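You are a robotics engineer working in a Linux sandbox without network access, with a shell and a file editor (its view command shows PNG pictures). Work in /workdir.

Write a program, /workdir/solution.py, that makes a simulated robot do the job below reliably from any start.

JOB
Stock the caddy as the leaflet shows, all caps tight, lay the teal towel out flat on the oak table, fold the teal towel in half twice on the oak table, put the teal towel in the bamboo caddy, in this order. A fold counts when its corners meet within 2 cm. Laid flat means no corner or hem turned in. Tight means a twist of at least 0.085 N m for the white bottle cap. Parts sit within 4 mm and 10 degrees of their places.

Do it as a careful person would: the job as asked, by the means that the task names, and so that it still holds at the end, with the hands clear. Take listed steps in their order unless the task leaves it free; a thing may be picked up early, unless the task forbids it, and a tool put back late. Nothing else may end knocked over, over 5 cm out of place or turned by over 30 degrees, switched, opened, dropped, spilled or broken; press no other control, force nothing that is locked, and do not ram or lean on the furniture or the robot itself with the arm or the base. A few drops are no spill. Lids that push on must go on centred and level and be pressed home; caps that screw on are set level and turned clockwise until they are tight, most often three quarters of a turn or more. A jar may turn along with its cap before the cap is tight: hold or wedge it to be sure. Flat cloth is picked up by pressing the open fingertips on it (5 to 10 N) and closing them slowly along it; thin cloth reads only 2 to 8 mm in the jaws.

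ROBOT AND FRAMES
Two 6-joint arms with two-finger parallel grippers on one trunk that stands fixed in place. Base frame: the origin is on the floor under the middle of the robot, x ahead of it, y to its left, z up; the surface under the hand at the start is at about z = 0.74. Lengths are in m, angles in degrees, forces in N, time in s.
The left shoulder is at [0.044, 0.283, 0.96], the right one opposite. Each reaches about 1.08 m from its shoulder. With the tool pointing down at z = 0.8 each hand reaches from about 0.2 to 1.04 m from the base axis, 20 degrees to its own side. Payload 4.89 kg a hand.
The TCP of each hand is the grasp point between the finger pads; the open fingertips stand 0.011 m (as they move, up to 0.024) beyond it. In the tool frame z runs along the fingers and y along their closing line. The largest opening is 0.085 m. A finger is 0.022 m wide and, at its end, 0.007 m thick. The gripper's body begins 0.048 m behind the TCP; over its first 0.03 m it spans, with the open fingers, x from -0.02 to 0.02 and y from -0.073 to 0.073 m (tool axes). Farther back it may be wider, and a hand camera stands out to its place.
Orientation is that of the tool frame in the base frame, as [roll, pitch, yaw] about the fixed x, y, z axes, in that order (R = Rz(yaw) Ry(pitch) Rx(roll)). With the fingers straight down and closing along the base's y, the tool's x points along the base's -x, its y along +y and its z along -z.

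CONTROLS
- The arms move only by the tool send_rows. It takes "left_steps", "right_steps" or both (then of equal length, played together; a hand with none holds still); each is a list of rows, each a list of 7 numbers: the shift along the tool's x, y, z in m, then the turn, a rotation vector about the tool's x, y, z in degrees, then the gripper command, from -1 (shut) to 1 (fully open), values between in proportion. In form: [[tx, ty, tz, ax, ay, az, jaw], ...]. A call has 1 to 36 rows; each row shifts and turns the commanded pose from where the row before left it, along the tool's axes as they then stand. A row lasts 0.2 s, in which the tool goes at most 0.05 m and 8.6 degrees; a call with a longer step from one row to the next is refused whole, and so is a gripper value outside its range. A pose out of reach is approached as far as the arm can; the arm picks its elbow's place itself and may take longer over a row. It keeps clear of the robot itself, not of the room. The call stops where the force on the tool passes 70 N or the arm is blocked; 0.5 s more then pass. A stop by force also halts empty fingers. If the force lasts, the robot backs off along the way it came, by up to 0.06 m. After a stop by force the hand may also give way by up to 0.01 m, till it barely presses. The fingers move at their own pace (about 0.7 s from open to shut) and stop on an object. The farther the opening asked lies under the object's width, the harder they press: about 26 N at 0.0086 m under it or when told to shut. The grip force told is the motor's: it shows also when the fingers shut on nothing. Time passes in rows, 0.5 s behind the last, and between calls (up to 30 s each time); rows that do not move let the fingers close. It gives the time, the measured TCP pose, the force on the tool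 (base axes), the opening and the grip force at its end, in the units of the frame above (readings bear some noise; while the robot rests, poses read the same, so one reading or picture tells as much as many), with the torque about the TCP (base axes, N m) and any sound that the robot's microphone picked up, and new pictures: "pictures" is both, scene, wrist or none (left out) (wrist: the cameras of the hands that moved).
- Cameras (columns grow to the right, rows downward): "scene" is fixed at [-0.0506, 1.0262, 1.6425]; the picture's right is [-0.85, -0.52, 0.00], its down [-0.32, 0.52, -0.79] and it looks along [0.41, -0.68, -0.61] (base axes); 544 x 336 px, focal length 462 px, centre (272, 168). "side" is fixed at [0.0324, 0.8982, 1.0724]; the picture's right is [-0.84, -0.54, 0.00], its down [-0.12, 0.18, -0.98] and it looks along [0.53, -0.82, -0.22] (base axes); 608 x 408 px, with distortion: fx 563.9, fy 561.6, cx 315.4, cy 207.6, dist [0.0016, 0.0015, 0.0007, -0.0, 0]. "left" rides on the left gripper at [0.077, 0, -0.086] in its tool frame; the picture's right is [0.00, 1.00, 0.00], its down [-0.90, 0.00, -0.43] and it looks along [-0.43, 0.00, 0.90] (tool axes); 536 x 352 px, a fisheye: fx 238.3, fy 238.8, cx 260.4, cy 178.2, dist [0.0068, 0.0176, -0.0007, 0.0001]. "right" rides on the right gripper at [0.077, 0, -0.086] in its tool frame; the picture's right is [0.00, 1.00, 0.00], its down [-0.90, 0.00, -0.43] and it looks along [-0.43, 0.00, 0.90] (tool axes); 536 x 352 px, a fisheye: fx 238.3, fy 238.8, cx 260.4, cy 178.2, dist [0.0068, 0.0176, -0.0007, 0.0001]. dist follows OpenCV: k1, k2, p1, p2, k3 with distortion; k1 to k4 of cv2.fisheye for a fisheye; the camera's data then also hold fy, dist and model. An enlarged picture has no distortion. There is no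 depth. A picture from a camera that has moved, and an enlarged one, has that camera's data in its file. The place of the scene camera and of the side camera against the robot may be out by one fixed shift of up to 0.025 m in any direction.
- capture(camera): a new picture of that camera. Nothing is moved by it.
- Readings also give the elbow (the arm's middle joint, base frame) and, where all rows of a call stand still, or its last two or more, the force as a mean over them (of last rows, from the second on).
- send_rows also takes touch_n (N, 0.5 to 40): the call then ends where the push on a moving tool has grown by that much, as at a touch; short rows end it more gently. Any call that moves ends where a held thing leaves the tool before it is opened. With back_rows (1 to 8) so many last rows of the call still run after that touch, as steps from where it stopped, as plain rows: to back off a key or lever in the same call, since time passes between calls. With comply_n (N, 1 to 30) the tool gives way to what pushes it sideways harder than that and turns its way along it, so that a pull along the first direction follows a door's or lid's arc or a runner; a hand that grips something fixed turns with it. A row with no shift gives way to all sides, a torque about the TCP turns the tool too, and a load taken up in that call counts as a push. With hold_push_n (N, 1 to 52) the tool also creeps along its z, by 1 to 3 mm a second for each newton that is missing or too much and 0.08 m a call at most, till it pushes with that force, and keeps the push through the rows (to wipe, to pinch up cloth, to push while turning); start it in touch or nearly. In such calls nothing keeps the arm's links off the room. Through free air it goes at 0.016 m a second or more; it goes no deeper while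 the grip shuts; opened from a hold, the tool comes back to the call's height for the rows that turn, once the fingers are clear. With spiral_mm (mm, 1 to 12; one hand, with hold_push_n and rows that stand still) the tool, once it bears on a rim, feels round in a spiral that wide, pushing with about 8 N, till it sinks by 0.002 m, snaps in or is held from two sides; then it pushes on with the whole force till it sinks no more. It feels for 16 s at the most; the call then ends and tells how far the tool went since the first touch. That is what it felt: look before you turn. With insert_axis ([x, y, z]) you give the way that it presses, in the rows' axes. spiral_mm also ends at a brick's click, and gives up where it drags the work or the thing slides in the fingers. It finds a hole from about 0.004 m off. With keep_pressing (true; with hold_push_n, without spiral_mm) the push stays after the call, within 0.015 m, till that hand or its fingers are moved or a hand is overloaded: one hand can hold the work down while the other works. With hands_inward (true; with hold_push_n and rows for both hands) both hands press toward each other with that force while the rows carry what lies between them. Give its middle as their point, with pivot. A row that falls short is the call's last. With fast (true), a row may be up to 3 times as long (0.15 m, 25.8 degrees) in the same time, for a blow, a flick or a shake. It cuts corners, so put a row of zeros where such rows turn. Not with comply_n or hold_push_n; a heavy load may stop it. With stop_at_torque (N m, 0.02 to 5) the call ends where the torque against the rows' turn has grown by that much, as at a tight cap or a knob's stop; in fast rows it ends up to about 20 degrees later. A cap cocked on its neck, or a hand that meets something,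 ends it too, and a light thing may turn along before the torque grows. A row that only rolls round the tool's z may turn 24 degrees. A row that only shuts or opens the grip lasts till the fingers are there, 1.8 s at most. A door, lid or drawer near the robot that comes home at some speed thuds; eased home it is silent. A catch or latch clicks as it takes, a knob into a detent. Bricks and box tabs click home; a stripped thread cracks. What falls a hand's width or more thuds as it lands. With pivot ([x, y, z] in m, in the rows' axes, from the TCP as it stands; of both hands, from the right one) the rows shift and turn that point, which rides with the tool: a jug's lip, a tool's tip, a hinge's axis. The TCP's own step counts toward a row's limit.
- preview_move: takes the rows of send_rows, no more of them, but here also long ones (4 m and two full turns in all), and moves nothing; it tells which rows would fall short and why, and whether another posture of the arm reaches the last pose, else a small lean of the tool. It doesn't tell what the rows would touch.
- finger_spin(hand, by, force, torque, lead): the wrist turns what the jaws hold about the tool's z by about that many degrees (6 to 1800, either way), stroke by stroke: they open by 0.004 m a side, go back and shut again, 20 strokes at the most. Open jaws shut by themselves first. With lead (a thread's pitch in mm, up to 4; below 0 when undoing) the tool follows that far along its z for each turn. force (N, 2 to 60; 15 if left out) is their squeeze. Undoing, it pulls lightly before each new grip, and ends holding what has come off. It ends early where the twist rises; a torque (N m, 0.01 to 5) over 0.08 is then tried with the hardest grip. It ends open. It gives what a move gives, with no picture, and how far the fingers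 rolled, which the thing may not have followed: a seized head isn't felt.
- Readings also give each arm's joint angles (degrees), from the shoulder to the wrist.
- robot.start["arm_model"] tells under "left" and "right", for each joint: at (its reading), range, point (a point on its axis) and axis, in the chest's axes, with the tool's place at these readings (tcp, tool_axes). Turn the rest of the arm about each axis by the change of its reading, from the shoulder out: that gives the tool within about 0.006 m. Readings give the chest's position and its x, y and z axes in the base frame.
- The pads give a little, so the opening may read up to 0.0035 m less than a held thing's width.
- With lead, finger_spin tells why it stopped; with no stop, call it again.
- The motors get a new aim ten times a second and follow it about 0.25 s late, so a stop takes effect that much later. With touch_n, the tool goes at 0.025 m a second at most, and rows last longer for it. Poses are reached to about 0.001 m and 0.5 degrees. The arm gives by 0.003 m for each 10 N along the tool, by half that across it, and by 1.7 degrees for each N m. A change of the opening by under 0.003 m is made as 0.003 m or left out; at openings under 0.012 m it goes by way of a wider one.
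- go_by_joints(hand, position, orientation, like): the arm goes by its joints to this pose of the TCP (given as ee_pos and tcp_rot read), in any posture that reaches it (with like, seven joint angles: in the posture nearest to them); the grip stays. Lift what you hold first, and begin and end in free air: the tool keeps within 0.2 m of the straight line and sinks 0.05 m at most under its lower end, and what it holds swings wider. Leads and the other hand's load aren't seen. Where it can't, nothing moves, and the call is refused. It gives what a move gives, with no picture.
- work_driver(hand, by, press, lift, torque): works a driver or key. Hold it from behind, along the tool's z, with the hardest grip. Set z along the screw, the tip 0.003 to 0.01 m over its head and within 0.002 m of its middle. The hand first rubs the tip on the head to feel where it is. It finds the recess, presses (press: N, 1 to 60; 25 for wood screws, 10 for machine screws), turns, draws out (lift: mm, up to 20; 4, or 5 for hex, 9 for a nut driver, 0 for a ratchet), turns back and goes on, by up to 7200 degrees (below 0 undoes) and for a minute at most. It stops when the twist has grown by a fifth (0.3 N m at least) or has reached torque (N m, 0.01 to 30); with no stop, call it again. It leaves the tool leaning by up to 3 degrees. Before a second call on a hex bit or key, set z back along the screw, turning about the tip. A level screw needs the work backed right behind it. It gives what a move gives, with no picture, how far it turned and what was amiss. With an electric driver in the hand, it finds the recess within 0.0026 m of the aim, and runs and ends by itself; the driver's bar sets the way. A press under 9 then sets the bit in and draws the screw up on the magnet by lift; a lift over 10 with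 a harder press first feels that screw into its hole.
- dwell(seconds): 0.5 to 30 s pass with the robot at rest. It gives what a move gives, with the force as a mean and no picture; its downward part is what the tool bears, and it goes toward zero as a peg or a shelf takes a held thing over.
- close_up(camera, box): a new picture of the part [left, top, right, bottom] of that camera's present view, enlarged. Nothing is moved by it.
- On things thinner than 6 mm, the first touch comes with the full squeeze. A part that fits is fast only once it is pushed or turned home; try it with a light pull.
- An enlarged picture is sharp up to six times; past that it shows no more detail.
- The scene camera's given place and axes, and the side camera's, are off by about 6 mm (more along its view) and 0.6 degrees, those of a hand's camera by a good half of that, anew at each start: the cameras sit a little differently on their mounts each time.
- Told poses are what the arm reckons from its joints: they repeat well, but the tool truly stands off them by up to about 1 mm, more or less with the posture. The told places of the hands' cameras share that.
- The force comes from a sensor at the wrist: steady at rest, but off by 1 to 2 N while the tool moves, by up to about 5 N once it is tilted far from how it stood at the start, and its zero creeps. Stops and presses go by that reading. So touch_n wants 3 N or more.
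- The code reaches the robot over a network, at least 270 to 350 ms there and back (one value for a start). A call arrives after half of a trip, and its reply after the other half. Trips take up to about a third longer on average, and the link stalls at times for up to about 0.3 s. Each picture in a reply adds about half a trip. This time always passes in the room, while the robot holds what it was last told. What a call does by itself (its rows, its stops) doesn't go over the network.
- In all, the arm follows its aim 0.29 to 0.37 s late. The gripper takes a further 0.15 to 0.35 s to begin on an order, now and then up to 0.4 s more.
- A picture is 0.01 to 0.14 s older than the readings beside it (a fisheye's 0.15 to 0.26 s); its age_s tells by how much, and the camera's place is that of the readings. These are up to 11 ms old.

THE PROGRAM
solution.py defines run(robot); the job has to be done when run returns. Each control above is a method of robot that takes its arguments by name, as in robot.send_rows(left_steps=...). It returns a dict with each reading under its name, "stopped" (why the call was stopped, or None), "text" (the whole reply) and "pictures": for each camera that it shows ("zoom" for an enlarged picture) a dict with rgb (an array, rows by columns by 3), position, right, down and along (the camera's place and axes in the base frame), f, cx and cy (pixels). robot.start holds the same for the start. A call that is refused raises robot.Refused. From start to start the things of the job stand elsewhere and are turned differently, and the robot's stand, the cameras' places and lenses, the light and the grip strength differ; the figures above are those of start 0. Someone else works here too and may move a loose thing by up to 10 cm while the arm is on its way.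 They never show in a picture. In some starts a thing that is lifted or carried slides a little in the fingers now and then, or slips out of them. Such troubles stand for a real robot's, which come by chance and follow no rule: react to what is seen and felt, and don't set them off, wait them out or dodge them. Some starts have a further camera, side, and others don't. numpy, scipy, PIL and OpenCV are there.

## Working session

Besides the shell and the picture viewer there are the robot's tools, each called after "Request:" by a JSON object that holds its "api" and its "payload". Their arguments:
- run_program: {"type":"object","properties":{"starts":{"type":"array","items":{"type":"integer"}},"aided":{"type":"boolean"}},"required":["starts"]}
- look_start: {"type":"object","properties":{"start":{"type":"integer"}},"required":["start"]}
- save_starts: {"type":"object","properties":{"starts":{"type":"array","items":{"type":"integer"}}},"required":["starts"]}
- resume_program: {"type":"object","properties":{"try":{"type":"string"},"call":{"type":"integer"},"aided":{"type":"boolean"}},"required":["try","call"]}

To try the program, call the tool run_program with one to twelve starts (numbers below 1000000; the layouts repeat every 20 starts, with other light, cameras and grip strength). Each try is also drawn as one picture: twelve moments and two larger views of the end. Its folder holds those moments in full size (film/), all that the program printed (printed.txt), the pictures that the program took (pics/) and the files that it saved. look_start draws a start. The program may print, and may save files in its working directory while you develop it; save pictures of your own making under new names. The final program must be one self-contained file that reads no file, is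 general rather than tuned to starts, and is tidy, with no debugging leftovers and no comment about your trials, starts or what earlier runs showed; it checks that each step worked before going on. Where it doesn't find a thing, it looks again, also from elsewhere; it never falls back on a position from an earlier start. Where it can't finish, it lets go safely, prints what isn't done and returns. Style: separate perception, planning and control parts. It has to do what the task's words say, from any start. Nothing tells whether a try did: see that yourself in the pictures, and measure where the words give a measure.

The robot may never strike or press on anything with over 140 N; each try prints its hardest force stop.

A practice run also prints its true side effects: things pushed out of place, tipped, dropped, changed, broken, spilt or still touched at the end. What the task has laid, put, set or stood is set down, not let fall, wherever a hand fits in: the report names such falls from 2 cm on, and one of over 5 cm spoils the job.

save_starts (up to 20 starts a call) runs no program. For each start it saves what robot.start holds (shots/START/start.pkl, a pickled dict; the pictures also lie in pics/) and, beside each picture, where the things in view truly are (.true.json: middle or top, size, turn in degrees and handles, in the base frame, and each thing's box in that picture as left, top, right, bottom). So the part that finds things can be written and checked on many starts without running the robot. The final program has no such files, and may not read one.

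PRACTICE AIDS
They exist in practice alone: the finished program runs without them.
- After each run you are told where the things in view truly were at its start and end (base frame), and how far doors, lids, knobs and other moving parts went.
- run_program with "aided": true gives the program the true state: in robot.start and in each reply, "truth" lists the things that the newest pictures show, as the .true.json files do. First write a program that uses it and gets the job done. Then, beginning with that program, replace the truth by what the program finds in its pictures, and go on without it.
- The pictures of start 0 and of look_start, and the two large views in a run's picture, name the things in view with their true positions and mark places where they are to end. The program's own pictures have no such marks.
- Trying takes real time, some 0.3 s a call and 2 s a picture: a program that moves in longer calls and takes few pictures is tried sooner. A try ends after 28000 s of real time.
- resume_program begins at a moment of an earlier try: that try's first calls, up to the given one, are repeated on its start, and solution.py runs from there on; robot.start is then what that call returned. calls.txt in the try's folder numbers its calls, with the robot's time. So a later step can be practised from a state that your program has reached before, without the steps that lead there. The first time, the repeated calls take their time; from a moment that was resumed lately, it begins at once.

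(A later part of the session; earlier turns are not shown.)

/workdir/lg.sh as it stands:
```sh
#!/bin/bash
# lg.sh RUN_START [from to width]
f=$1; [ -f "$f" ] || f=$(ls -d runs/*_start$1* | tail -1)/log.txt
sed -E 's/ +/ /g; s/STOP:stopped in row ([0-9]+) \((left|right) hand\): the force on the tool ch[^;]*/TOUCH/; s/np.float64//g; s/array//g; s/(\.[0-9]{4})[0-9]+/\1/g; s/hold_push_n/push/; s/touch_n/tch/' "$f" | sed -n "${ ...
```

Request:
{"api": "run_program", "payload": {"starts": [30,31,32,33,34,35,36,37], "aided": true}}

```text
start 30: the program ran to its end; ended at 371 s after 202 calls; force stops 0; side effects: none; picture: runs/026_start30/film.png
truly, at the start (base frame, m): micellar water bottle middle [0.477, 0.394, 0.791], turned -102.0 degrees; cotton pad jar middle [0.715, -0.067, 0.773], turned -40.0 degrees; face brush middle [0.787, 0.24, 0.787], turned 161.0 degrees; white bottle cap middle [0.631, 0.264, 0.749], turned 10.0 degrees; bamboo jar lid middle [0.547, 0.319, 0.747], turned -6.0 degrees; brush cover middle [0.766, 0.176, 0.753], turned -117.0 degrees; teal towel middle [0.674, -0.472, 0.761], its own corners [[0.691, -0.409, 0.743], [0.708, -0.527, 0.743], [0.641, -0.582, 0.796], [0.631, -0.37, 0.743]], 35% lying open; oak table top [0.738, -0.02, 0.74], turned -90.0 degrees; bamboo caddy top [0.538, 0.125, 0.75], turned -90.0 degrees; bamboo caddy middle [0.578, 0.125, 0.756], turned -90.0 degrees; dust cover middle [0.703, 0.495, 0.745], turned -90.0 degrees; purple colour pan middle [0.623, 0.495, 0.745], turned -90.0 degrees; orange colour pan middle [0.543, 0.495, 0.745], turned -90.0 degrees; leaflet middle [0.953, 0.094, 0.873], turned -93.0 degrees; dust cover middle [0.703, 0.57, 0.745], turned -90.0 degrees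; pink colour pan middle [0.623, 0.57, 0.745], turned -90.0 degrees
truly, at the end (base frame, m): micellar water bottle middle [0.679, 0.295, 0.791], turned 27.0 degrees; cotton pad jar middle [0.684, 0.125, 0.783], turned -130.0 degrees; face brush middle [0.684, 0.055, 0.797], turned 161.0 degrees; white bottle cap middle [0.679, 0.295, 0.842], turned -109.0 degrees; bamboo jar lid middle [0.684, 0.125, 0.815], turned -98.0 degrees; brush cover middle [0.684, 0.055, 0.839], turned -146.0 degrees; teal towel middle [0.674, -0.472, 0.761], its own corners [[0.691, -0.409, 0.743], [0.708, -0.527, 0.743], [0.641, -0.582, 0.796], [0.631, -0.37, 0.743]], 35% lying open; oak table top [0.738, -0.02, 0.74], turned -90.0 degrees; bamboo caddy top [0.538, 0.125, 0.75], turned -90.0 degrees; cream pot middle [0.508, -0.69, 0.785], turned -90.0 degrees; hair claw middle [0.618, -0.68, 0.792], turned -20.0 degrees; folded blue shorts middle [0.569, -0.745, 0.764], turned -89.0 degrees; folded purple shorts middle [0.561, -0.748, 0.748], turned -91.0 degrees; bamboo caddy middle [0.578, 0.125, 0.756], turned -90.0 degrees; yellow dish middle [0.773, -0.67, 0.751], turned -90.0 degrees
setback: the cap did not get tight
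setback: the cap was not found
setback: the cap was not found
5, in refit_part
    find_part(self.rig, self.scene, part, tour(self.rig, SURVEY_STOPS))
    ~~~~~~~~~^^^^^^^^^^^^^^^^^^^^^^^^^^^^^^^^^^^^^^^^^^^^^^^^^^^^^^^^^^
  File "solution.py", line 916, in find_part
    raise Setback(f"the {part.name} was not found")
<run_path>.Setback: the cap was not found

start 31: the program ran to its end; ended at 48 s after 26 calls; force stops 0; side effects: none; picture: runs/026_start31/film.png
truly, at the start (base frame, m): micellar water bottle middle [0.474, 0.37, 0.791], turned 86.0 degrees; cotton pad jar middle [0.372, 0.32, 0.773], turned -80.0 degrees; face brush middle [0.755, 0.228, 0.787], turned 85.0 degrees; white bottle cap middle [0.563, 0.289, 0.749], turned 32.0 degrees; bamboo jar lid middle [0.717, 0.29, 0.747], turned -88.0 degrees; brush cover middle [0.752, -0.005, 0.753], turned 151.0 degrees; teal towel middle [0.632, -0.411, 0.758], its own corners [[0.645, -0.332, 0.743], [0.68, -0.452, 0.742], [0.623, -0.578, 0.744], [0.536, -0.317, 0.743]], 41% lying open; oak table top [0.688, -0.02, 0.74], turned -90.0 degrees; bamboo caddy top [0.488, 0.125, 0.75], turned -90.0 degrees; bamboo caddy middle [0.528, 0.125, 0.756], turned -90.0 degrees; purple colour pan middle [0.573, 0.495, 0.745], turned -90.0 degrees; dust cover middle [0.653, 0.495, 0.745], turned -90.0 degrees; leaflet middle [0.916, 0.097, 0.873], turned -90.0 degrees; orange colour pan middle [0.493, 0.495, 0.745], turned -90.0 degrees; dust cover middle [0.418, 0.495, 0.745], turned -90.0 degrees; pink colour pan middle [0.573, 0.57, 0.745], turned -90.0 degrees
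truly, at the end (base frame, m): micellar water bottle middle [0.474, 0.37, 0.791], turned 86.0 degrees; cotton pad jar middle [0.372, 0.32, 0.773], turned -80.0 degrees; face brush middle [0.755, 0.228, 0.787], turned 85.0 degrees; white bottle cap middle [0.563, 0.289, 0.749], turned 32.0 degrees; bamboo jar lid middle [0.717, 0.29, 0.747], turned -88.0 degrees; brush cover middle [0.752, -0.005, 0.753], turned 151.0 degrees; teal towel middle [0.632, -0.411, 0.758], its own corners [[0.645, -0.332, 0.743], [0.68, -0.452, 0.742], [0.623, -0.578, 0.744], [0.536, -0.317, 0.743]], 41% lying open; oak table top [0.688, -0.02, 0.74], turned -90.0 degrees; bamboo caddy top [0.488, 0.125, 0.75], turned -90.0 degrees; hair claw middle [0.568, -0.68, 0.792], turned -20.0 degrees; cream pot middle [0.458, -0.69, 0.785], turned -90.0 degrees; folded blue shorts middle [0.519, -0.745, 0.764], turned -89.0 degrees; folded purple shorts middle [0.511, -0.748, 0.748], turned -91.0 degrees; bamboo caddy middle [0.528, 0.125, 0.756], turned -90.0 degrees; yellow dish middle [0.723, -0.67, 0.751], turned -90.0 degrees
 line 1216, in run
    scene = survey(rig)
  File "solution.py", line 929, in survey
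    find_part(rig, scene, part, left)
    ~~~~~~~~~^^^^^^^^^^^^^^^^^^^^^^^^
  File "solution.py", line 916, in find_part
    raise Setback(f"the {part.name} was not found")
<run_path>.Setback: the jar was not found

start 32: the program ran to its end; ended at 497 s after 260 calls; force stops 0; side effects: none; picture: runs/026_start32/film.png
truly, at the start (base frame, m): micellar water bottle middle [0.43, 0.517, 0.791], turned 133.0 degrees; cotton pad jar middle [0.286, 0.494, 0.773], turned 103.0 degrees; face brush middle [0.352, 0.486, 0.787], turned -170.0 degrees; white bottle cap middle [0.605, 0.467, 0.749], turned -53.0 degrees; bamboo jar lid middle [0.601, 0.276, 0.747], turned 114.0 degrees; brush cover middle [0.508, 0.451, 0.753], turned -149.0 degrees; teal towel middle [0.49, -0.3, 0.758], its own corners [[0.51, -0.215, 0.743], [0.539, -0.342, 0.742], [0.477, -0.433, 0.785], [0.399, -0.198, 0.743]], 40% lying open; oak table top [0.538, 0.13, 0.74], turned -90.0 degrees; bamboo caddy top [0.338, 0.275, 0.75], turned -90.0 degrees; bamboo caddy middle [0.378, 0.275, 0.756], turned -90.0 degrees; leaflet middle [0.767, 0.248, 0.873], turned -87.0 degrees; dust cover middle [0.503, 0.645, 0.745], turned -90.0 degrees; purple colour pan middle [0.423, 0.645, 0.745], turned -90.0 degrees; orange colour pan middle [0.343, 0.645, 0.745], turned -90.0 degrees; dust cover middle [0.503, 0.72, 0.745], turned -90.0 degrees; pink colour pan middle [0.423, 0.72, 0.745], turned -90.0 degrees
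truly, at the end (base frame, m): micellar water bottle middle [0.485, 0.446, 0.791], turned 100.0 degrees; cotton pad jar middle [0.484, 0.275, 0.783], turned -1.0 degrees; face brush middle [0.484, 0.206, 0.797], turned -170.0 degrees; white bottle cap middle [0.485, 0.446, 0.839], turned 4.0 degrees; bamboo jar lid middle [0.484, 0.275, 0.815], turned 167.0 degrees; brush cover middle [0.484, 0.206, 0.839], turned 163.0 degrees; teal towel middle [0.49, -0.3, 0.758], its own corners [[0.51, -0.215, 0.743], [0.539, -0.342, 0.742], [0.477, -0.433, 0.785], [0.399, -0.198, 0.743]], 40% lying open; oak table top [0.538, 0.13, 0.74], turned -90.0 degrees; bamboo caddy top [0.338, 0.275, 0.75], turned -90.0 degrees; hair claw middle [0.418, -0.53, 0.792], turned -20.0 degrees; yellow dish middle [0.573, -0.52, 0.751], turned -90.0 degrees; folded blue shorts middle [0.369, -0.595, 0.764], turned -89.0 degrees; cream pot middle [0.308, -0.54, 0.785], turned -90.0 degrees; folded purple shorts middle [0.362, -0.598, 0.748], turned -91.0 degrees; pink shorts middle [0.752, -0.559, 0.776], its own corners (two of the hem, then the upper outer ends) [[0.706, -0.548, 0.744], [0.716, -0.679, 0.744], [0.82, -0.677, 0.748], [0.845, -0.529, 0.745]], the middle of its top edge [0.772, -0.635, 0.744], 18% lying open; laundry basket middle [0.758, -0.58, 0.782], turned -90.0 degrees
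setback: stopped in row 4 (left hand): the held thing left the tool; the commanded pose is now the measured one
setback: the cap did not get tight
setback: the cap was not found
setback: the cap was not found
5, in refit_part
    find_part(self.rig, self.scene, part, tour(self.rig, SURVEY_STOPS))
    ~~~~~~~~~^^^^^^^^^^^^^^^^^^^^^^^^^^^^^^^^^^^^^^^^^^^^^^^^^^^^^^^^^^
  File "solution.py", line 916, in find_part
    raise Setback(f"the {part.name} was not found")
<run_path>.Setback: the cap was not found

start 33: the program ran to its end; ended at 663 s after 365 calls; force stops 0; side effects: none; picture: runs/026_start33/film.png
truly, at the start (base frame, m): micellar water bottle middle [0.375, 0.412, 0.791], turned -90.0 degrees; cotton pad jar middle [0.524, 0.446, 0.773], turned -149.0 degrees; face brush middle [0.66, 0.207, 0.787], turned -68.0 degrees; white bottle cap middle [0.715, 0.348, 0.749], turned -73.0 degrees; bamboo jar lid middle [0.685, 0.417, 0.747], turned 91.0 degrees; brush cover middle [0.727, 0.283, 0.753], turned 7.0 degrees; teal towel middle [0.599, -0.371, 0.759], its own corners [[0.597, -0.296, 0.743], [0.652, -0.407, 0.742], [0.651, -0.484, 0.782], [0.472, -0.309, 0.744]], 37% lying open; oak table top [0.638, 0.08, 0.74], turned -90.0 degrees; bamboo caddy top [0.438, 0.225, 0.75], turned -90.0 degrees; bamboo caddy middle [0.478, 0.225, 0.756], turned -90.0 degrees; leaflet middle [0.86, 0.273, 0.873], turned -91.0 degrees; purple colour pan middle [0.523, 0.595, 0.745], turned -90.0 degrees; orange colour pan middle [0.443, 0.595, 0.745], turned -90.0 degrees; dust cover middle [0.603, 0.595, 0.745], turned -90.0 degrees
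truly, at the end (base frame, m): micellar water bottle middle [0.582, 0.291, 0.801], turned -179.0 degrees; cotton pad jar middle [0.582, 0.225, 0.783], turned -59.0 degrees; face brush middle [0.583, 0.155, 0.797], turned -67.0 degrees; white bottle cap middle [0.715, 0.348, 0.749], turned -73.0 degrees; bamboo jar lid middle [0.664, 0.509, 0.747], turned 88.0 degrees; brush cover middle [0.583, 0.155, 0.839], turned -1.0 degrees; teal towel middle [0.599, -0.371, 0.759], its own corners [[0.597, -0.296, 0.743], [0.652, -0.407, 0.742], [0.651, -0.484, 0.782], [0.472, -0.309, 0.744]], 37% lying open; oak table top [0.638, 0.08, 0.74], turned -90.0 degrees; bamboo caddy top [0.438, 0.225, 0.75], turned -90.0 degrees; cream pot middle [0.408, -0.59, 0.785], turned -90.0 degrees; hair claw middle [0.518, -0.58, 0.792], turned -20.0 degrees; bamboo caddy middle [0.478, 0.225, 0.756], turned -90.0 degrees; folded blue shorts middle [0.469, -0.645, 0.764], turned -89.0 degrees; folded purple shorts middle [0.461, -0.648, 0.748], turned -91.0 degrees; yellow dish middle [0.673, -0.57, 0.751], turned -90.0 degrees
setback: the lid did not stay in its place
setback: the lid did not stay in its place
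setback: the lid did not stay in its place
setback: the lid did not stay in its place
    ~~~~~~~~~~^^^^^^
  File "solution.py", line 1020, in grasp
    yaw, pitch = self.approach(part)
                 ~~~~~~~~~~~~~^^^^^^
  File "solution.py", line 1016, in approach
    raise Setback(f"the {part.name} did not stay in its place")
<run_path>.Setback: the lid did not stay in its place

start 34: the program ran to its end; ended at 417 s after 232 calls; force stops 0; side effects: none; picture: runs/026_start34/film.png
truly, at the start (base frame, m): micellar water bottle middle [0.379, 0.349, 0.791], turned 95.0 degrees; cotton pad jar middle [0.282, 0.269, 0.773], turned 152.0 degrees; face brush middle [0.611, 0.207, 0.787], turned -147.0 degrees; white bottle cap middle [0.292, 0.395, 0.749], turned 94.0 degrees; bamboo jar lid middle [0.508, 0.289, 0.747], turned 109.0 degrees; brush cover middle [0.609, 0.079, 0.753], turned -39.0 degrees; teal towel middle [0.465, -0.381, 0.759], its own corners [[0.485, -0.31, 0.743], [0.504, -0.431, 0.743], [0.42, -0.526, 0.744], [0.418, -0.266, 0.743]], 38% lying open; oak table top [0.538, -0.02, 0.74], turned -90.0 degrees; bamboo caddy top [0.431, 0.007, 0.75], turned 16.0 degrees; leaflet middle [0.767, 0.12, 0.873], turned -90.0 degrees; bamboo caddy middle [0.42, 0.046, 0.756], turned 16.0 degrees; yellow dish middle [0.573, -0.67, 0.751], turned -90.0 degrees; pink shorts middle [0.752, -0.709, 0.776], its own corners (two of the hem, then the upper outer ends) [[0.706, -0.699, 0.744], [0.715, -0.829, 0.744], [0.82, -0.828, 0.748], [0.845, -0.679, 0.745]], the middle of its top edge [0.772, -0.785, 0.744], 18% lying open; dust cover middle [0.503, 0.495, 0.745], turned -90.0 degrees; laundry basket middle [0.758,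 -0.73, 0.782], turned -90.0 degrees
truly, at the end (base frame, m): micellar water bottle middle [0.341, 0.239, 0.791], turned -94.0 degrees; cotton pad jar middle [0.391, 0.146, 0.783], turned 168.0 degrees; face brush middle [0.459, 0.165, 0.797], turned -132.0 degrees; white bottle cap middle [0.341, 0.239, 0.839], turned 109.0 degrees; bamboo jar lid middle [0.391, 0.146, 0.815], turned 125.0 degrees; brush cover middle [0.459, 0.165, 0.839], turned -22.0 degrees; teal towel middle [0.465, -0.381, 0.759], its own corners [[0.485, -0.31, 0.743], [0.504, -0.431, 0.743], [0.42, -0.526, 0.744], [0.418, -0.266, 0.743]], 38% lying open; oak table top [0.538, -0.02, 0.74], turned -90.0 degrees; bamboo caddy top [0.431, 0.007, 0.75], turned 16.0 degrees; hair claw middle [0.418, -0.68, 0.792], turned -20.0 degrees; yellow dish middle [0.573, -0.67, 0.751], turned -90.0 degrees; bamboo caddy middle [0.42, 0.046, 0.756], turned 16.0 degrees; cream pot middle [0.308, -0.69, 0.785], turned -90.0 degrees; folded blue shorts middle [0.369, -0.745, 0.764], turned -89.0 degrees; folded purple shorts middle [0.361, -0.748, 0.748], turned -91.0 degrees; pink shorts middle [0.752, -0.709, 0.776], its own corners (two of the hem, then the upper outer ends) [[0.706, -0.699, 0.744], [0.715, -0.829, 0.744], [0.82, -0.828, 0.748], [0.845, -0.679, 0.745]], the middle of its top edge [0.772, -0.785, 0.744], 18% lying open
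setback: the cap did not get tight
setback: the cap was not found
setback: the cap was not found
5, in refit_part
    find_part(self.rig, self.scene, part, tour(self.rig, SURVEY_STOPS))
    ~~~~~~~~~^^^^^^^^^^^^^^^^^^^^^^^^^^^^^^^^^^^^^^^^^^^^^^^^^^^^^^^^^^
  File "solution.py", line 916, in find_part
    raise Setback(f"the {part.name} was not found")
<run_path>.Setback: the cap was not found

start 35: the program ran to its end; ended at 392 s after 209 calls; force stops 0; side effects: none; picture: runs/026_start35/film.png
truly, at the start (base frame, m): micellar water bottle middle [0.344, 0.355, 0.791], turned 87.0 degrees; cotton pad jar middle [0.586, 0.43, 0.773], turned 80.0 degrees; face brush middle [0.656, 0.234, 0.787], turned 137.0 degrees; white bottle cap middle [0.465, 0.397, 0.749], turned 44.0 degrees; bamboo jar lid middle [0.653, 0.322, 0.747], turned 17.0 degrees; brush cover middle [0.582, 0.327, 0.753], turned -1.0 degrees; teal towel middle [0.551, -0.411, 0.761], its own corners [[0.591, -0.33, 0.743], [0.6, -0.451, 0.743], [0.568, -0.542, 0.792], [0.451, -0.325, 0.743]], 36% lying open; oak table top [0.588, 0.03, 0.74], turned -90.0 degrees; bamboo caddy top [0.388, 0.175, 0.75], turned -90.0 degrees; bamboo caddy middle [0.428, 0.175, 0.756], turned -90.0 degrees; leaflet middle [0.811, 0.18, 0.873], turned -92.0 degrees; purple colour pan middle [0.473, 0.545, 0.745], turned -90.0 degrees; dust cover middle [0.553, 0.545, 0.745], turned -90.0 degrees; orange colour pan middle [0.393, 0.545, 0.745], turned -90.0 degrees; hair claw middle [0.468, -0.63, 0.792], turned -20.0 degrees
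truly, at the end (base frame, m): micellar water bottle middle [0.537, 0.345, 0.791], turned -113.0 degrees; cotton pad jar middle [0.533, 0.175, 0.783], turned 170.0 degrees; face brush middle [0.534, 0.105, 0.797], turned 136.0 degrees; white bottle cap middle [0.537, 0.345, 0.839], turned 114.0 degrees; bamboo jar lid middle [0.533, 0.175, 0.815], turned -74.0 degrees; brush cover middle [0.534, 0.105, 0.839], turned -23.0 degrees; teal towel middle [0.551, -0.411, 0.761], its own corners [[0.591, -0.33, 0.743], [0.6, -0.451, 0.743], [0.568, -0.542, 0.792], [0.451, -0.325, 0.743]], 36% lying open; oak table top [0.588, 0.03, 0.74], turned -90.0 degrees; bamboo caddy top [0.388, 0.175, 0.75], turned -90.0 degrees; hair claw middle [0.468, -0.63, 0.792], turned -20.0 degrees; cream pot middle [0.358, -0.64, 0.785], turned -90.0 degrees; folded blue shorts middle [0.419, -0.695, 0.764], turned -89.0 degrees; yellow dish middle [0.623, -0.62, 0.751], turned -90.0 degrees; folded purple shorts middle [0.411, -0.698, 0.748], turned -91.0 degrees; bamboo caddy middle [0.428, 0.175, 0.756], turned -90.0 degrees; pink shorts middle [0.802, -0.659, 0.776], its own corners (two of the hem, then the upper outer ends) [[0.756, -0.649, 0.744], [0.765, -0.779, 0.744], [0.87, -0.778, 0.748], [0.895, -0.629, 0.745]], the middle of its top edge [0.822, -0.735, 0.744], 18% lying open
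setback: the cap did not get tight
setback: the cap was not found
setback: the cap was not found
5, in refit_part
    find_part(self.rig, self.scene, part, tour(self.rig, SURVEY_STOPS))
    ~~~~~~~~~^^^^^^^^^^^^^^^^^^^^^^^^^^^^^^^^^^^^^^^^^^^^^^^^^^^^^^^^^^
  File "solution.py", line 916, in find_part
    raise Setback(f"the {part.name} was not found")
<run_path>.Setback: the cap was not found

start 36: the program ran to its end; ended at 492 s after 265 calls; force stops 0; side effects: none; picture: runs/026_start36/film.png
truly, at the start (base frame, m): micellar water bottle middle [0.365, 0.393, 0.791], turned -43.0 degrees; cotton pad jar middle [0.574, 0.368, 0.773], turned 98.0 degrees; face brush middle [0.553, 0.283, 0.787], turned -174.0 degrees; white bottle cap middle [0.444, 0.284, 0.749], turned 5.0 degrees; bamboo jar lid middle [0.628, 0.152, 0.747], turned 105.0 degrees; brush cover middle [0.468, 0.335, 0.753], turned -158.0 degrees; teal towel middle [0.568, -0.451, 0.758], its own corners [[0.582, -0.362, 0.743], [0.615, -0.49, 0.742], [0.572, -0.587, 0.782], [0.477, -0.356, 0.743]], 39% lying open; oak table top [0.588, -0.02, 0.74], turned -90.0 degrees; bamboo caddy top [0.388, 0.125, 0.75], turned -90.0 degrees; bamboo caddy middle [0.428, 0.125, 0.756], turned -90.0 degrees; leaflet middle [0.811, 0.065, 0.873], turned -92.0 degrees; dust cover middle [0.553, 0.495, 0.745], turned -90.0 degrees; purple colour pan middle [0.473, 0.495, 0.745], turned -90.0 degrees
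truly, at the end (base frame, m): micellar water bottle middle [0.534, 0.296, 0.791], turned -54.0 degrees; cotton pad jar middle [0.533, 0.126, 0.783], turned 8.0 degrees; face brush middle [0.534, 0.056, 0.797], turned -173.0 degrees; white bottle cap middle [0.534, 0.296, 0.839], turned 136.0 degrees; bamboo jar lid middle [0.533, 0.126, 0.815], turned -1.0 degrees; brush cover middle [0.534, 0.056, 0.839], turned 173.0 degrees; teal towel middle [0.568, -0.451, 0.758], its own corners [[0.582, -0.362, 0.743], [0.615, -0.49, 0.742], [0.572, -0.587, 0.782], [0.477, -0.356, 0.743]], 39% lying open; oak table top [0.588, -0.02, 0.74], turned -90.0 degrees; bamboo caddy top [0.388, 0.125, 0.75], turned -90.0 degrees; hair claw middle [0.468, -0.68, 0.792], turned -20.0 degrees; cream pot middle [0.358, -0.69, 0.785], turned -90.0 degrees; yellow dish middle [0.623, -0.67, 0.751], turned -90.0 degrees; folded blue shorts middle [0.419, -0.745, 0.764], turned -89.0 degrees; folded purple shorts middle [0.412, -0.748, 0.748], turned -91.0 degrees; bamboo caddy middle [0.428, 0.125, 0.756], turned -90.0 degrees; leaflet middle [0.811, 0.065, 0.873], turned -92.0 degrees
setback: the cap did not get tight
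setback: the cap was not found
setback: the cap was not found
5, in refit_part
    find_part(self.rig, self.scene, part, tour(self.rig, SURVEY_STOPS))
    ~~~~~~~~~^^^^^^^^^^^^^^^^^^^^^^^^^^^^^^^^^^^^^^^^^^^^^^^^^^^^^^^^^^
  File "solution.py", line 916, in find_part
    raise Setback(f"the {part.name} was not found")
<run_path>.Setback: the cap was not found

start 37: the program ran to its end; ended at 404 s after 226 calls; force stops 0; side effects: none; picture: runs/026_start37/film.png
truly, at the start (base frame, m): micellar water bottle middle [0.257, 0.282, 0.791], turned 112.0 degrees; cotton pad jar middle [0.365, 0.334, 0.773], turned 167.0 degrees; face brush middle [0.621, 0.024, 0.787], turned -167.0 degrees; white bottle cap middle [0.614, 0.223, 0.749], turned 100.0 degrees; bamboo jar lid middle [0.606, 0.364, 0.747], turned 9.0 degrees; brush cover middle [0.612, 0.087, 0.753], turned -84.0 degrees; teal towel middle [0.463, -0.459, 0.759], its own corners [[0.498, -0.397, 0.743], [0.487, -0.521, 0.742], [0.44, -0.585, 0.776], [0.422, -0.372, 0.743]], 38% lying open; oak table top [0.538, -0.02, 0.74], turned -90.0 degrees; bamboo caddy top [0.433, 0.007, 0.75], turned 8.0 degrees; leaflet middle [0.767, 0.12, 0.873], turned -90.0 degrees; bamboo caddy middle [0.427, 0.047, 0.756], turned 8.0 degrees; dust cover middle [0.503, 0.495, 0.745], turned -90.0 degrees; purple colour pan middle [0.423, 0.495, 0.745], turned -90.0 degrees
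truly, at the end (base frame, m): micellar water bottle middle [0.347, 0.245, 0.791], turned 66.0 degrees; cotton pad jar middle [0.412, 0.151, 0.783], turned 177.0 degrees; face brush middle [0.482, 0.161, 0.797], turned -159.0 degrees; white bottle cap middle [0.347, 0.245, 0.839], turned -172.0 degrees; bamboo jar lid middle [0.412, 0.151, 0.815], turned 18.0 degrees; brush cover middle [0.482, 0.161, 0.839], turned -75.0 degrees; teal towel middle [0.463, -0.459, 0.759], its own corners [[0.498, -0.397, 0.743], [0.487, -0.521, 0.742], [0.44, -0.585, 0.776], [0.422, -0.372, 0.743]], 38% lying open; oak table top [0.538, -0.02, 0.74], turned -90.0 degrees; bamboo caddy top [0.433, 0.007, 0.75], turned 8.0 degrees; hair claw middle [0.418, -0.68, 0.792], turned -20.0 degrees; yellow dish middle [0.573, -0.67, 0.751], turned -90.0 degrees; bamboo caddy middle [0.427, 0.047, 0.756], turned 8.0 degrees; cream pot middle [0.308, -0.69, 0.785], turned -90.0 degrees; folded blue shorts middle [0.369, -0.745, 0.764], turned -89.0 degrees; folded purple shorts middle [0.361, -0.748, 0.748], turned -91.0 degrees; leaflet middle [0.767, 0.12, 0.873], turned -90.0 degrees
setback: the cap did not get tight
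setback: the cap was not found
setback: the cap was not found
5, in refit_part
    find_part(self.rig, self.scene, part, tour(self.rig, SURVEY_STOPS))
    ~~~~~~~~~^^^^^^^^^^^^^^^^^^^^^^^^^^^^^^^^^^^^^^^^^^^^^^^^^^^^^^^^^^
  File "solution.py", line 916, in find_part
    raise Setback(f"the {part.name} was not found")
<run_path>.Setback: the cap was not found
```

```bash
cd /workdir; ./lg.sh 34 | sed -n '/== screw_on/,/== recover/p' | cut -c1-200
```

```text
== screw_on
121 preview left hand would fall short: row 4 (row 4: the arm would meet the robot's body; short by 0.079 m and 0.0 degrees; another posture of the arm reaches the last p
122 preview left hand would fall short: row 4 (row 4: the arm would meet the robot's body; short by 0.079 m and 0.0 degrees; another posture of the arm reaches the last p
123 preview left hand would fall short: row 4 (row 4: the arm would meet the robot's body; short by 0.079 m and 0.0 degrees; another posture of the arm reaches the last p
 GRASP ((-7.5), 15)
125 t209 l [0.2964 0.3942 0.9205] y-7 F[-0.7, 0.4, -0.2] T0.01 w0.0493 g0.1 
126 look left
 PART cap [0.2937 0.3955 0.74 ] moved 0.0013 err [1.7 0.5] like 0.9386
127 t212 l [0.2974 0.3953 0.7944] y-8 F[-0.9, 0.5, 0.4] T0.01 w0.049 g0.0 
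128 look left
 PART cap [0.2934 0.3956 0.74 ] moved 0.0003 err [1.4 0.6] like 0.8960
129 t214 l [0.2974 0.3952 0.768 ] y-8 F[-0.6, 0.5, 0.1] T0.01 w0.0493 g0.1 tch=5 
130 t216 l [0.2973 0.3952 0.768 ] y-8 F[-0.8, 0.6, 0.2] T0.02 w0.0245 g41.8 
131 look left
 HOLD cap in [-3.4 -0. 28.1] fit [-4.2 0. 29.6] p15.0 centre [-1.8 0. 20.9] true [ 0.3 0.1 19.7] 0 like 0.86
== set_aside
 CARRY 0.755
132 t218 l [0.2977 0.3955 0.7829] y-8 F[-1.1, 0.7, -0.2] T0.01 w0.0245 g41.3 
133 t220 l [0.3936 0.3955 0.7827] y16 F[-1.5, 0.2, 0.5] T-0.01 w0.0245 g41.9 
134 look left
 HOLD cap in [-4.2 0. 29.6] fit [-4. 0. 28.9] p15.7 centre [-1.5 0. 20.2] true [-0.2 -0.3 19.3] 0 like 0.59
135 t222 l [0.3936 0.3962 0.7679] y16 F[-1.0, 0.6, 1.3] T0.05 w0.0245 g41.6 tch=5 
136 t224 l [0.3936 0.3962 0.768 ] y16 F[-0.7, 0.7, 0.5] T0.04 w0.0394 g0.0 
137 t226 l [0.3947 0.3961 0.9103] y16 F[-1.5, 0.4, -0.3] T0.01 w0.0394 g0.1 
 GRASP ((0.0), 0)
139 t229 l [0.3895 0.3947 0.9194] y-0 F[-0.9, 0.3, -0.1] T-0.01 w0.0496 g0.1 
140 look left
 PART cap [0.3902 0.3953 0.74 ] moved 0.0004 err [1.2 0.3] like 0.8537
141 t232 l [0.3906 0.3956 0.7942] y-0 F[-1.3, -0.1, 0.4] T-0.01 w0.0496 g0.0 
142 look left
 PART cap [0.3899 0.3953 0.74 ] moved 0.0003 err [0.9 0.3] like 0.8686
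143 t235 l [0.39 0.3953 0.7665] y-0 F[-0.6, 0.4, 0.2] T-0.01 w0.0496 g0.1 tch=5 
144 t237 l [0.39 0.3952 0.7665] y-0 F[-0.7, 0.5, 0.1] T-0.01 w0.0248 g41.6 
145 look left
 HOLD cap in [ 0.1 0. 26.5] fit [-0.5 0. 27.3] p0.0 centre [-0.5 0. 18.3] true [ 1. -0.2 17.5] 0 like 0.37
 CARRY 0.875
146 t239 l [0.3894 0.3952 0.9016] y-0 F[-0.5, 0.1, -0.1] T-0.02 w0.0248 g42.2 
147 t242 l [0.3736 0.1404 0.9012] y16 F[-0.6, 0.8, 0.5] T-0.02 w0.0248 g42.1 
148 look left
 HOLD cap in [-0.5 0. 27.3] fit [-1. 0. 27.7] p-2.5 centre [-1.4 0. 18.7] true [ 0.7 -0.2 17.2] 0 like 0.19
 CADDY err [ 0.4 -1. ] -0.3 share 0.77 
 INCADDY bottle [0.3285 0.1275 0.75 ] err [ 0.5 -0.5] like 0.8466
149 t245 l [0.3292 0.1262 0.901 ] y16 F[-0.1, 0.0, 0.0] T-0.01 w0.0248 g41.6 
150 t247 l [0.3283 0.1276 0.8729] y16 F[-1.0, 0.0, 0.0] T0.0 w0.0248 g41.6 tch=4 
151 t249 l [0.3284 0.1275 0.8713] y16 F[-2.7, 1.8, 11.1] T-0.01 w0.0248 g41.9 push=8 
152 t254 l [0.3289 0.1276 0.8701] y-115 F[-4.5, 0.9, 14.5] T0.01 w0.0248 g42.1 push=16 stop_at_torque=0.07 
153 t256 l [0.3291 0.1275 0.8702] y-115 F[-0.8, 0.3, -0.1] T-0.03 w0.0394 g0.1 
154 t263 l [0.3283 0.1277 0.8655] y110 F[-0.6, -0.4, 0.2] T0.0 w0.0394 g0.1 
155 t264 l [0.3283 0.128 0.8707] y110 F[-0.9, -0.1, -0.1] T-0.01 w0.0394 g0.0 
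156 t266 l [0.3284 0.128 0.8708] y110 F[-0.9, 0.0, -0.1] T-0.01 w0.0248 g42.0 
157 t273 l [0.3296 0.1271 0.8688] y-115 F[-3.0, 1.5, 16.1] T0.02 w0.0248 g41.2 push=16 stop_at_torque=0.07 
158 t275 l [0.3294 0.1274 0.8689] y-115 F[-0.8, 0.6, 0.3] T0.0 w0.0391 g0.1 
159 t283 l [0.3293 0.1278 0.8636] y110 F[-0.8, -0.4, 0.3] T-0.02 w0.0391 g0.0 
160 t284 l [0.3293 0.1278 0.8698] y110 F[-0.7, 0.2, -0.4] T-0.01 w0.0391 g0.1 
161 t286 l [0.3294 0.1279 0.8698] y110 F[-0.3, 0.4, -0.3] T-0.01 w0.0248 g42.0 
162 t292 l [0.3297 0.1273 0.8686] y-63 F[-1.2, 0.1, 0.2] T-0.01 w0.0245 g41.6 push=16 stop_at_torque=0.07 STOP:stopped in row 24 (left hand): the torque grew by the amoun
163 t294 l [0.3302 0.1271 0.8681] y-67 F[-1.2, 0.2, 0.2] T0.0 w0.0245 g42.2 push=16 stop_at_torque=0.07 STOP:stopped in row 3 (left hand): the torque grew by the amount a
164 t295 l [0.3302 0.1269 0.8678] y-71 F[-1.6, -0.2, 0.3] T-0.02 w0.0245 g42.1 push=16 stop_at_torque=0.07 STOP:stopped in row 3 (left hand): the torque grew by the amoun
165 t296 l [0.3301 0.1268 0.8678] y-74 F[-1.4, 0.2, 0.8] T-0.04 w0.0245 g41.4 push=16 stop_at_torque=0.07 STOP:stopped in row 3 (left hand): the torque grew by the amount
166 t298 l [0.3301 0.1268 0.8678] y-78 F[-1.3, 0.0, 1.7] T-0.03 w0.0245 g42.0 push=16 stop_at_torque=0.07 STOP:stopped in row 3 (left hand): the torque grew by the amount
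167 t299 l [0.3301 0.1268 0.8678] y-81 F[-1.3, -0.1, 1.5] T0.0 w0.0245 g41.8 push=16 stop_at_torque=0.07 STOP:stopped in row 3 (left hand): the torque grew by the amount 
168 t300 l [0.33 0.1268 0.8678] y-86 F[-1.3, 0.4, 1.8] T-0.03 w0.0245 g41.7 push=16 stop_at_torque=0.07 STOP:stopped in row 3 (left hand): the torque grew by the amount a
169 t302 l [0.33 0.1268 0.8678] y-90 F[-1.5, 0.4, 1.4] T-0.04 w0.0245 g41.9 push=16 stop_at_torque=0.07 STOP:stopped in row 3 (left hand): the torque grew by the amount a
170 t303 l [0.3302 0.1267 0.8678] y-93 F[-1.3, 0.2, 0.5] T-0.03 w0.0245 g41.4 push=16 stop_at_torque=0.07 STOP:stopped in row 3 (left hand): the torque grew by the amount
171 t304 l [0.3301 0.1267 0.8678] y-96 F[-1.6, 0.2, 1.1] T-0.02 w0.0245 g41.7 push=16 stop_at_torque=0.07 STOP:stopped in row 3 (left hand): the torque grew by the amount
172 t306 l [0.33 0.1268 0.8678] y-100 F[-1.8, 0.6, 1.2] T-0.05 w0.0245 g41.9 push=16 stop_at_torque=0.07 STOP:stopped in row 3 (left hand): the torque grew by the amount 
173 t307 l [0.33 0.1268 0.8678] y-100 F[-0.5, 0.3, 0.0] T-0.03 w0.0391 g0.0 
174 t314 l [0.3304 0.1263 0.8683] y110 F[-0.8, 0.3, -0.2] T-0.03 w0.0391 g0.1 
175 t316 l [0.3304 0.1264 0.8684] y110 F[-1.1, 0.0, 0.6] T-0.03 w0.0248 g41.7 
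176 t317 l [0.3304 0.1262 0.8684] y107 F[-1.1, 0.6, 1.5] T-0.01 w0.0248 g42.8 push=16 stop_at_torque=0.07 STOP:stopped in row 3 (left hand): the torque grew by the amount
177 t318 l [0.3305 0.1262 0.8684] y102 F[-1.2, -0.3, 1.3] T-0.03 w0.0248 g41.3 push=16 stop_at_torque=0.07 STOP:stopped in row 3 (left hand): the torque grew by the amoun
178 t320 l [0.3305 0.1261 0.8684] y97 F[-1.4, 0.6, 2.2] T-0.02 w0.0248 g41.3 push=16 stop_at_torque=0.07 STOP:stopped in row 3 (left hand): the torque grew by the amount 
179 t321 l [0.3303 0.1261 0.8684] y94 F[-1.2, 0.7, 3.0] T-0.03 w0.0248 g41.7 push=16 stop_at_torque=0.07 STOP:stopped in row 3 (left hand): the torque grew by the amount 
180 t322 l [0.3302 0.1261 0.8684] y90 F[-1.4, 0.6, 1.4] T-0.03 w0.0248 g41.8 push=16 stop_at_torque=0.07 STOP:stopped in row 3 (left hand): the torque grew by the amount 
181 t324 l [0.3302 0.126 0.8684] y85 F[-1.6, 1.0, 1.4] T-0.03 w0.0248 g41.6 push=16 stop_at_torque=0.07 STOP:stopped in row 3 (left hand): the torque grew by the amount a
182 t325 l [0.3304 0.1258 0.8684] y78 F[-1.3, 1.1, 2.3] T-0.04 w0.0248 g42.0 push=16 stop_at_torque=0.07 STOP:stopped in row 3 (left hand): the torque grew by the amount 
183 t326 l [0.3302 0.126 0.8684] y76 F[-0.9, 0.0, 1.2] T-0.02 w0.0248 g41.9 push=16 stop_at_torque=0.07 STOP:stopped in row 3 (left hand): the torque grew by the amount a
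184 t328 l [0.3301 0.126 0.8684] y71 F[-1.9, 0.5, 1.8] T-0.05 w0.0248 g41.8 push=16 stop_at_torque=0.07 STOP:stopped in row 3 (left hand): the torque grew by the amount a
185 t329 l [0.33 0.1261 0.8684] y68 F[-1.6, 0.0, 1.1] T-0.04 w0.0248 g41.9 push=16 stop_at_torque=0.07 STOP:stopped in row 3 (left hand): the torque grew by the amount as
186 t330 l [0.33 0.126 0.8684] y64 F[-0.9, 0.2, 0.7] T-0.03 w0.0248 g41.5 push=16 stop_at_torque=0.07 STOP:stopped in row 3 (left hand): the torque grew by the amount ask
PRINT setback: the cap did not get tight
== recover
== screw_on
 GRASP ((-15.0), 0)
195 t347 l [0.3411 0.2401 0.9204] y-15 F[-0.8, 0.3, 0.3] T0.0 w0.0493 g0.1 
196 look left
 SEARCH cap 1 [('0.29', [0.387, 0.219]), ('0.27', [0.392, 0.232])]
197 t352 l [0.6206 0.1008 1.0792] y-0 F[-1.4, 0.4, -0.3] T0.01 w0.0853 g0.0 r [ 0.6197 -0.4497 1.0798] y0 F[-0.1, 0.2, 0.5] T0.01 w0.0853 g0.0 
198 look left
199 t355 l [0.6191 0.4203 1.0804] y0 F[-0.4, -0.3, -0.2] T-0.01 w0.0853 g0.0 r [ 0.6209 -0.2202 1.08 ] y0 F[0.0, -0.5, 0.2] T-0.02 w0.0853 g0.1 
200 look left
201 t358 l [0.3801 0.4192 1.0802] y0 F[-0.7, 0.3, 0.0] T-0.02 w0.0853 g0.2 r [ 0.3994 -0.2201 1.0799] y0 F[0.3, 0.2, 0.0] T0.0 w0.0853 g0.1 
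202 look left
203 t362 l [0.3787 0.1008 1.0799] y-0 F[-0.5, 0.7, -0.3] T-0.01 w0.0853 g0.2 r [ 0.3998 -0.4501 1.0798] y0 F[0.1, 0.6, -0.1] T0.0 w0.0853 g0.1 
204 look left
 SEARCH cap 4 [('0.45', [0.18, -0.285]), ('0.45', [0.879, 0.01])]
205 t367 l [0.4984 0.5798 1.0809] y0 F[-1.1, 0.4, -0.1] T0.0 w0.0853 g0.1 r [ 0.5005 -0.2999 1.0794] y0 F[0.0, -0.3, 0.2] T0.0 w0.0853 g0.1 
206 look left
207 t371 l [0.7203 0.2802 1.0784] y0 F[-1.2, 0.3, 0.2] T0.0 w0.0853 g0.0 r [ 0.4495 -0.4507 1.0807] y0 F[-0.1, 0.6, 0.0] T-0.01 w0.0853 g0.1 
208 look left
209 t374 l [0.4999 0.2517 1.0788] y-0 F[-0.9, 0.1, 0.3] T-0.01 w0.0853 g0.1 r [ 0.5005 -0.5501 1.0792] y0 F[-0.1, 0.3, 0.3] T-0.01 w0.0853 g0.1 
210 look left
211 t378 l [ 0.4991 -0.1012 1.0802] y0 F[-0.9, 0.5, 0.2] T-0.02 w0.0853 g0.1 r [ 0.4996 -0.5502 1.0805] y0 F[-0.4, -0.1, 0.1] T-0.01 w0.0853 g0.0 
212 look left
 SEARCH cap 8 [('0.45', [0.18, -0.285]), ('0.43', [0.592, 0.647])]
PRINT setback: the cap was not found
== recover
== screw_on
 GRASP ((-15.0), 0)
215 t386 l [0.3427 0.2406 0.9206] y-15 F[-0.1, -0.3, 0.2] T-0.01 w0.0493 g0.0 
216 look left
 SEARCH cap 1 [('0.34', [0.386, 0.219]), ('0.31', [0.39, 0.232])]
217 t390 l [0.6211 0.1002 1.0794] y-0 F[-1.7, 0.5, -0.4] T0.0 w0.0853 g0.1 r [ 0.6195 -0.4508 1.079 ] y-0 F[-0.7, 0.4, 0.2] T-0.01 w0.0853 g0.0 
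218 look left
219 t394 l [0.6185 0.4209 1.0786] y0 F[-1.1, -0.5, -0.3] T-0.03 w0.0853 g0.0 r [ 0.6201 -0.2194 1.0791] y0 F[-0.4, -0.2, 0.0] T-0.01 w0.0853 g0.2 
220 look left
221 t397 l [0.3793 0.4186 1.079 ] y0 F[-0.8, 0.0, 0.1] T-0.03 w0.0853 g0.2 r [ 0.3997 -0.2203 1.0786] y-0 F[-0.2, 0.0, 0.2] T0.01 w0.0853 g0.0 
222 look left
223 t401 l [0.381 0.1004 1.08 ] y0 F[-0.8, 0.7, 0.2] T-0.02 w0.0853 g0.0 r [ 0.4005 -0.4494 1.0802] y0 F[-0.3, 0.5, 0.3] T-0.03 w0.0853 g0.1 
224 look left
 SEARCH cap 4 [('0.44', [0.881, 0.009]), ('0.43', [0.18, -0.285])]
225 t406 l [0.4991 0.5804 1.0814] y0 F[-1.1, -0.2, -0.2] T-0.01 w0.0853 g0.1 r [ 0.4991 -0.3 1.0797] y0 F[-0.6, 0.1, 0.1] T0.0 w0.0853 g0.0 
226 look left
227 t410 l [0.7203 0.2799 1.0785] y0 F[-1.2, 0.7, -0.1] T-0.03 w0.0853 g0.1 r [ 0.4494 -0.4499 1.081 ] y0 F[-0.3, 0.3, 0.4] T-0.01 w0.0853 g0.0 
228 look left
229 t413 l [0.4999 0.2505 1.0804] y0 F[-0.3, 0.3, 0.0] T-0.01 w0.0853 g0.0 r [ 0.4999 -0.5498 1.0799] y0 F[-0.3, 0.8, 0.2] T0.0 w0.0853 g0.0 
230 look left
231 t416 l [ 0.4995 -0.1008 1.0808] y0 F[-0.9, 0.4, -0.2] T-0.02 w0.0853 g0.0 r [ 0.5006 -0.5503 1.0799] y0 F[-0.3, 0.1, -0.2] T0.0 w0.0853 g0.1 
232 look left
 SEARCH cap 8 [('0.43', [0.18, -0.285]), ('0.41', [0.592, 0.647])]
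PRINT setback: the cap was not found
Traceback (most recent call last):
 File "solution.py", line 1279, in run
 try: _run(_Robot(robot))
 ~~~~^^^^^^^^^^^^^^^
 File "solution.py", line 1217, in run
 Stocker(rig, scene).stock()
 ~~~~~~~~~~~~~~~~~~~~~~~~~^^
 File "solution.py", line 1211, in stock
 persist(self.screw_on, 3, self.recover)
 ~~~~~~~^^^^^^^^^^^^^^^^^^^^^^^^^^^^^^^^
 File "solution.py", line 863, in persist
 return step()
 File "solution.py", line 1250, in g
 r=f(*a,**k)
 File "solution.py", line 1182, in screw_on
 self.take(CAP)
 ~~~~~~~~~^^^^^
 File "solution.py", line 1035, in take
 self.grasp(part)
 ~~~~~~~~~~^^^^^^
 File "solution.py", line 1020, in grasp
 yaw, pitch = self.approach(part)
 ~~~~~~~~~~~~~^^^^^^
 File "solution.py", line 1009, in approach
 if self.refit_part(self.rig.look(self.hand), part) > 0.006:
 ~~~~~~~~~~~~~~~^^^^^^^^^^^^^^^^^^^^^^^^^^^^^^^^
 File "solution.py", line 1250, in g
 r=f(*a,**k)
 File "solution.py", line 985, in refit_part
 find_part(self.rig, self.scene, part, tour(self.rig, SURVEY_STOPS))
 ~~~~~~~~~^^^^^^^^^^^^^^^^^^^^^^^^^^^^^^^^^^^^^^^^^^^^^^^^^^^^^^^^^^
 File "solution.py", line 916, in find_part
 raise Setback(f"the {part.name} was not found")
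<run_path>.Setback: the cap was not found

real 833 s
END micellar water bottle [0.341, 0.239, 0.791] 0 [0.74, 0.842]
END cotton pad jar [0.391, 0.146, 0.783] 0 [0.75, 0.816]
END face brush [0.459, 0.165, 0.797] 0 [0.75, 0.844]
END white bottle cap [0.341, 0.239, 0.839] 0 [0.83, 0.848]
END bamboo jar lid [0.391, 0.146, 0.815] 0 [0.808, 0.822]
END brush cover [0.459, 0.165, 0.839] 0 [0.825, 0.852]
```

```bash
cd /workdir; ./lg.sh 31 | grep -E "SEARCH|CADDY"; ./lg.sh 33 | sed -n '/== push_on lid/,$p' | grep -vE "^[0-9]+ (look|t)" | head -30; for s in 30 32 34 35 36 37; do ./lg.sh $s | grep -E "PROUD|heard|left the" | cut -c1-140; done
```

```text
 CADDY err [-1.3 -6.4] 0.3 share 0.45 
 CADDY err [-0.4 0.2] -0.0 share 0.81 [ 2.6 2.3 2.1 1. 5.8 10.5]
 SEARCH bottle 4 [('0.86', [0.474, 0.371]), ('0.35', [0.465, 0.363])]
 SEARCH jar 4 [('0.58', [0.372, 0.32]), ('0.30', [0.895, 0.121])]
 SEARCH jar 8 [('0.56', [0.371, 0.321]), ('0.28', [0.209, -0.241])]
== push_on lid
 GRASP ((-15.0), 0)
 PART lid [0.685 0.4171 0.74 ] moved 0.0005 err [0. 0.1] like 0.6314
 SEARCH lid 1 [('0.86', [0.664, 0.51]), ('0.15', [0.677, 0.415])]
 PART lid [0.6644 0.5102 0.74 ] moved 0.0953 err [0.4 1.2] like 0.8639
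 GRASP ((7.5), 0)
 PART lid [0.664 0.5091 0.74 ] moved 0.0011 err [0. 0.1] like 0.7745
 SEARCH lid 1 [('0.25', [0.658, 0.502]), ('0.25', [0.659, 0.513])]
 SEARCH lid 4 [('0.79', [0.664, 0.509]), ('0.28', [0.775, 0.516])]
 PART lid [0.6639 0.5093 0.74 ] moved inf err [-0.1 0.3] like 0.4072
 GRASP ((7.5), 0)
 PART lid [0.6639 0.5092 0.74 ] moved 0.0001 err [-0.1 0.2] like 0.7708
 SEARCH lid 1 [('0.26', [0.657, 0.502]), ('0.23', [0.658, 0.512])]
 SEARCH lid 4 [('0.79', [0.664, 0.509]), ('0.31', [0.333, 0.623])]
 PART lid [0.6637 0.5093 0.74 ] moved inf err [-0.3 0.3] like 0.3724
 GRASP ((7.5), 0)
 PART lid [0.6642 0.5092 0.74 ] moved 0.0005 err [0.2 0.2] like 0.7755
 SEARCH lid 1 [('0.25', [0.659, 0.513]), ('0.20', [0.734, 0.508])]
 SEARCH lid 4 [('0.80', [0.664, 0.509]), ('0.29', [0.375, 0.357])]
 PART lid [0.6639 0.5092 0.74 ] moved inf err [-0.1 0.2] like 0.3937
 GRASP ((7.5), 0)
 PART lid [0.664 0.5096 0.74 ] moved 0.0004 err [0. 0.6] like 0.8017
 SEARCH lid 1 [('0.29', [0.734, 0.513]), ('0.24', [0.658, 0.502])]
 SEARCH lid 4 [('0.80', [0.664, 0.509]), ('0.29', [0.376, 0.359])]
 PART lid [0.6637 0.5092 0.74 ] moved inf err [-0.3 0.2] like 0.3534
PRINT setback: the lid did not stay in its place
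== recover
== push_on lid
 GRASP ((7.5), 0)
 PART lid [0.6642 0.5095 0.74 ] moved 0.0006 err [0.2 0.5] like 0.7831
81 t150 l [0.6847 0.0545 0.8554] y0 F[-0.9, 1.7, 12.6] T-0.01 w0.0268 g23.3 push=15 heard: snap
 PROUD -0.0003
112 t207 l [0.6833 0.1249 0.8458] y-90 F[-6.2, 0.7, 25.1] T0.0 w0.0 g13.3 push=28 heard: snap
 PROUD -0.0002
107 t195 l [0.5473 0.4082 0.8984] y0 F[0.2, -0.1, 0.4] T0.03 w0.0 g33.6 STOP:stopped in row 4 (left hand): the held thing left the tool; the
PRINT setback: stopped in row 4 (left hand): the held thing left the tool; the commanded pose is now the measured one
132 t242 l [0.4848 0.2059 0.8548] y-0 F[-0.3, 0.3, 13.6] T0.02 w0.0281 g42.0 push=15 heard: snap
 PROUD -0.0003
156 t284 l [0.4833 0.2758 0.8311] y90 F[-2.8, 1.5, 11.9] T0.01 w0.0576 g41.8 push=15 heard: snap
 PROUD 0.0000
87 t148 l [0.459 0.1652 0.855 ] y16 F[-1.2, 0.5, 13.2] T-0.01 w0.0269 g41.8 push=15 heard: snap
 PROUD 0.0000
111 t189 l [0.3914 0.1457 0.8312] y16 F[-3.0, 2.2, 14.7] T0.01 w0.0581 g41.3 push=15 heard: snap
 PROUD 0.0003
81 t143 l [0.534 0.1053 0.855 ] y0 F[-1.0, 0.1, 14.3] T0.02 w0.0275 g23.9 push=15 heard: snap
 PROUD -0.0004
105 t185 l [0.5325 0.175 0.8306] y-90 F[-4.2, -1.0, 13.2] T0.03 w0.0575 g23.9 push=15 heard: snap
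 PROUD -0.0001
81 t147 l [0.5348 0.0562 0.8551] y0 F[-0.3, 0.1, 13.8] T0.0 w0.0276 g29.7 push=15 heard: snap
 PROUD 0.0003
161 t283 l [0.5333 0.1253 0.8302] y-90 F[-2.6, 0.2, 12.4] T0.01 w0.0579 g29.6 push=15 heard: snap
 PROUD 0.0004
98 t159 l [0.4814 0.1624 0.8558] y8 F[-0.9, 0.4, 14.4] T0.02 w0.0276 g32.6 push=15 heard: snap
 PROUD -0.0006
122 t200 l [0.4122 0.1514 0.8309] y9 F[-2.9, 1.1, 13.1] T-0.01 w0.0573 g32.6 push=15 heard: snap
 PROUD -0.0003
```

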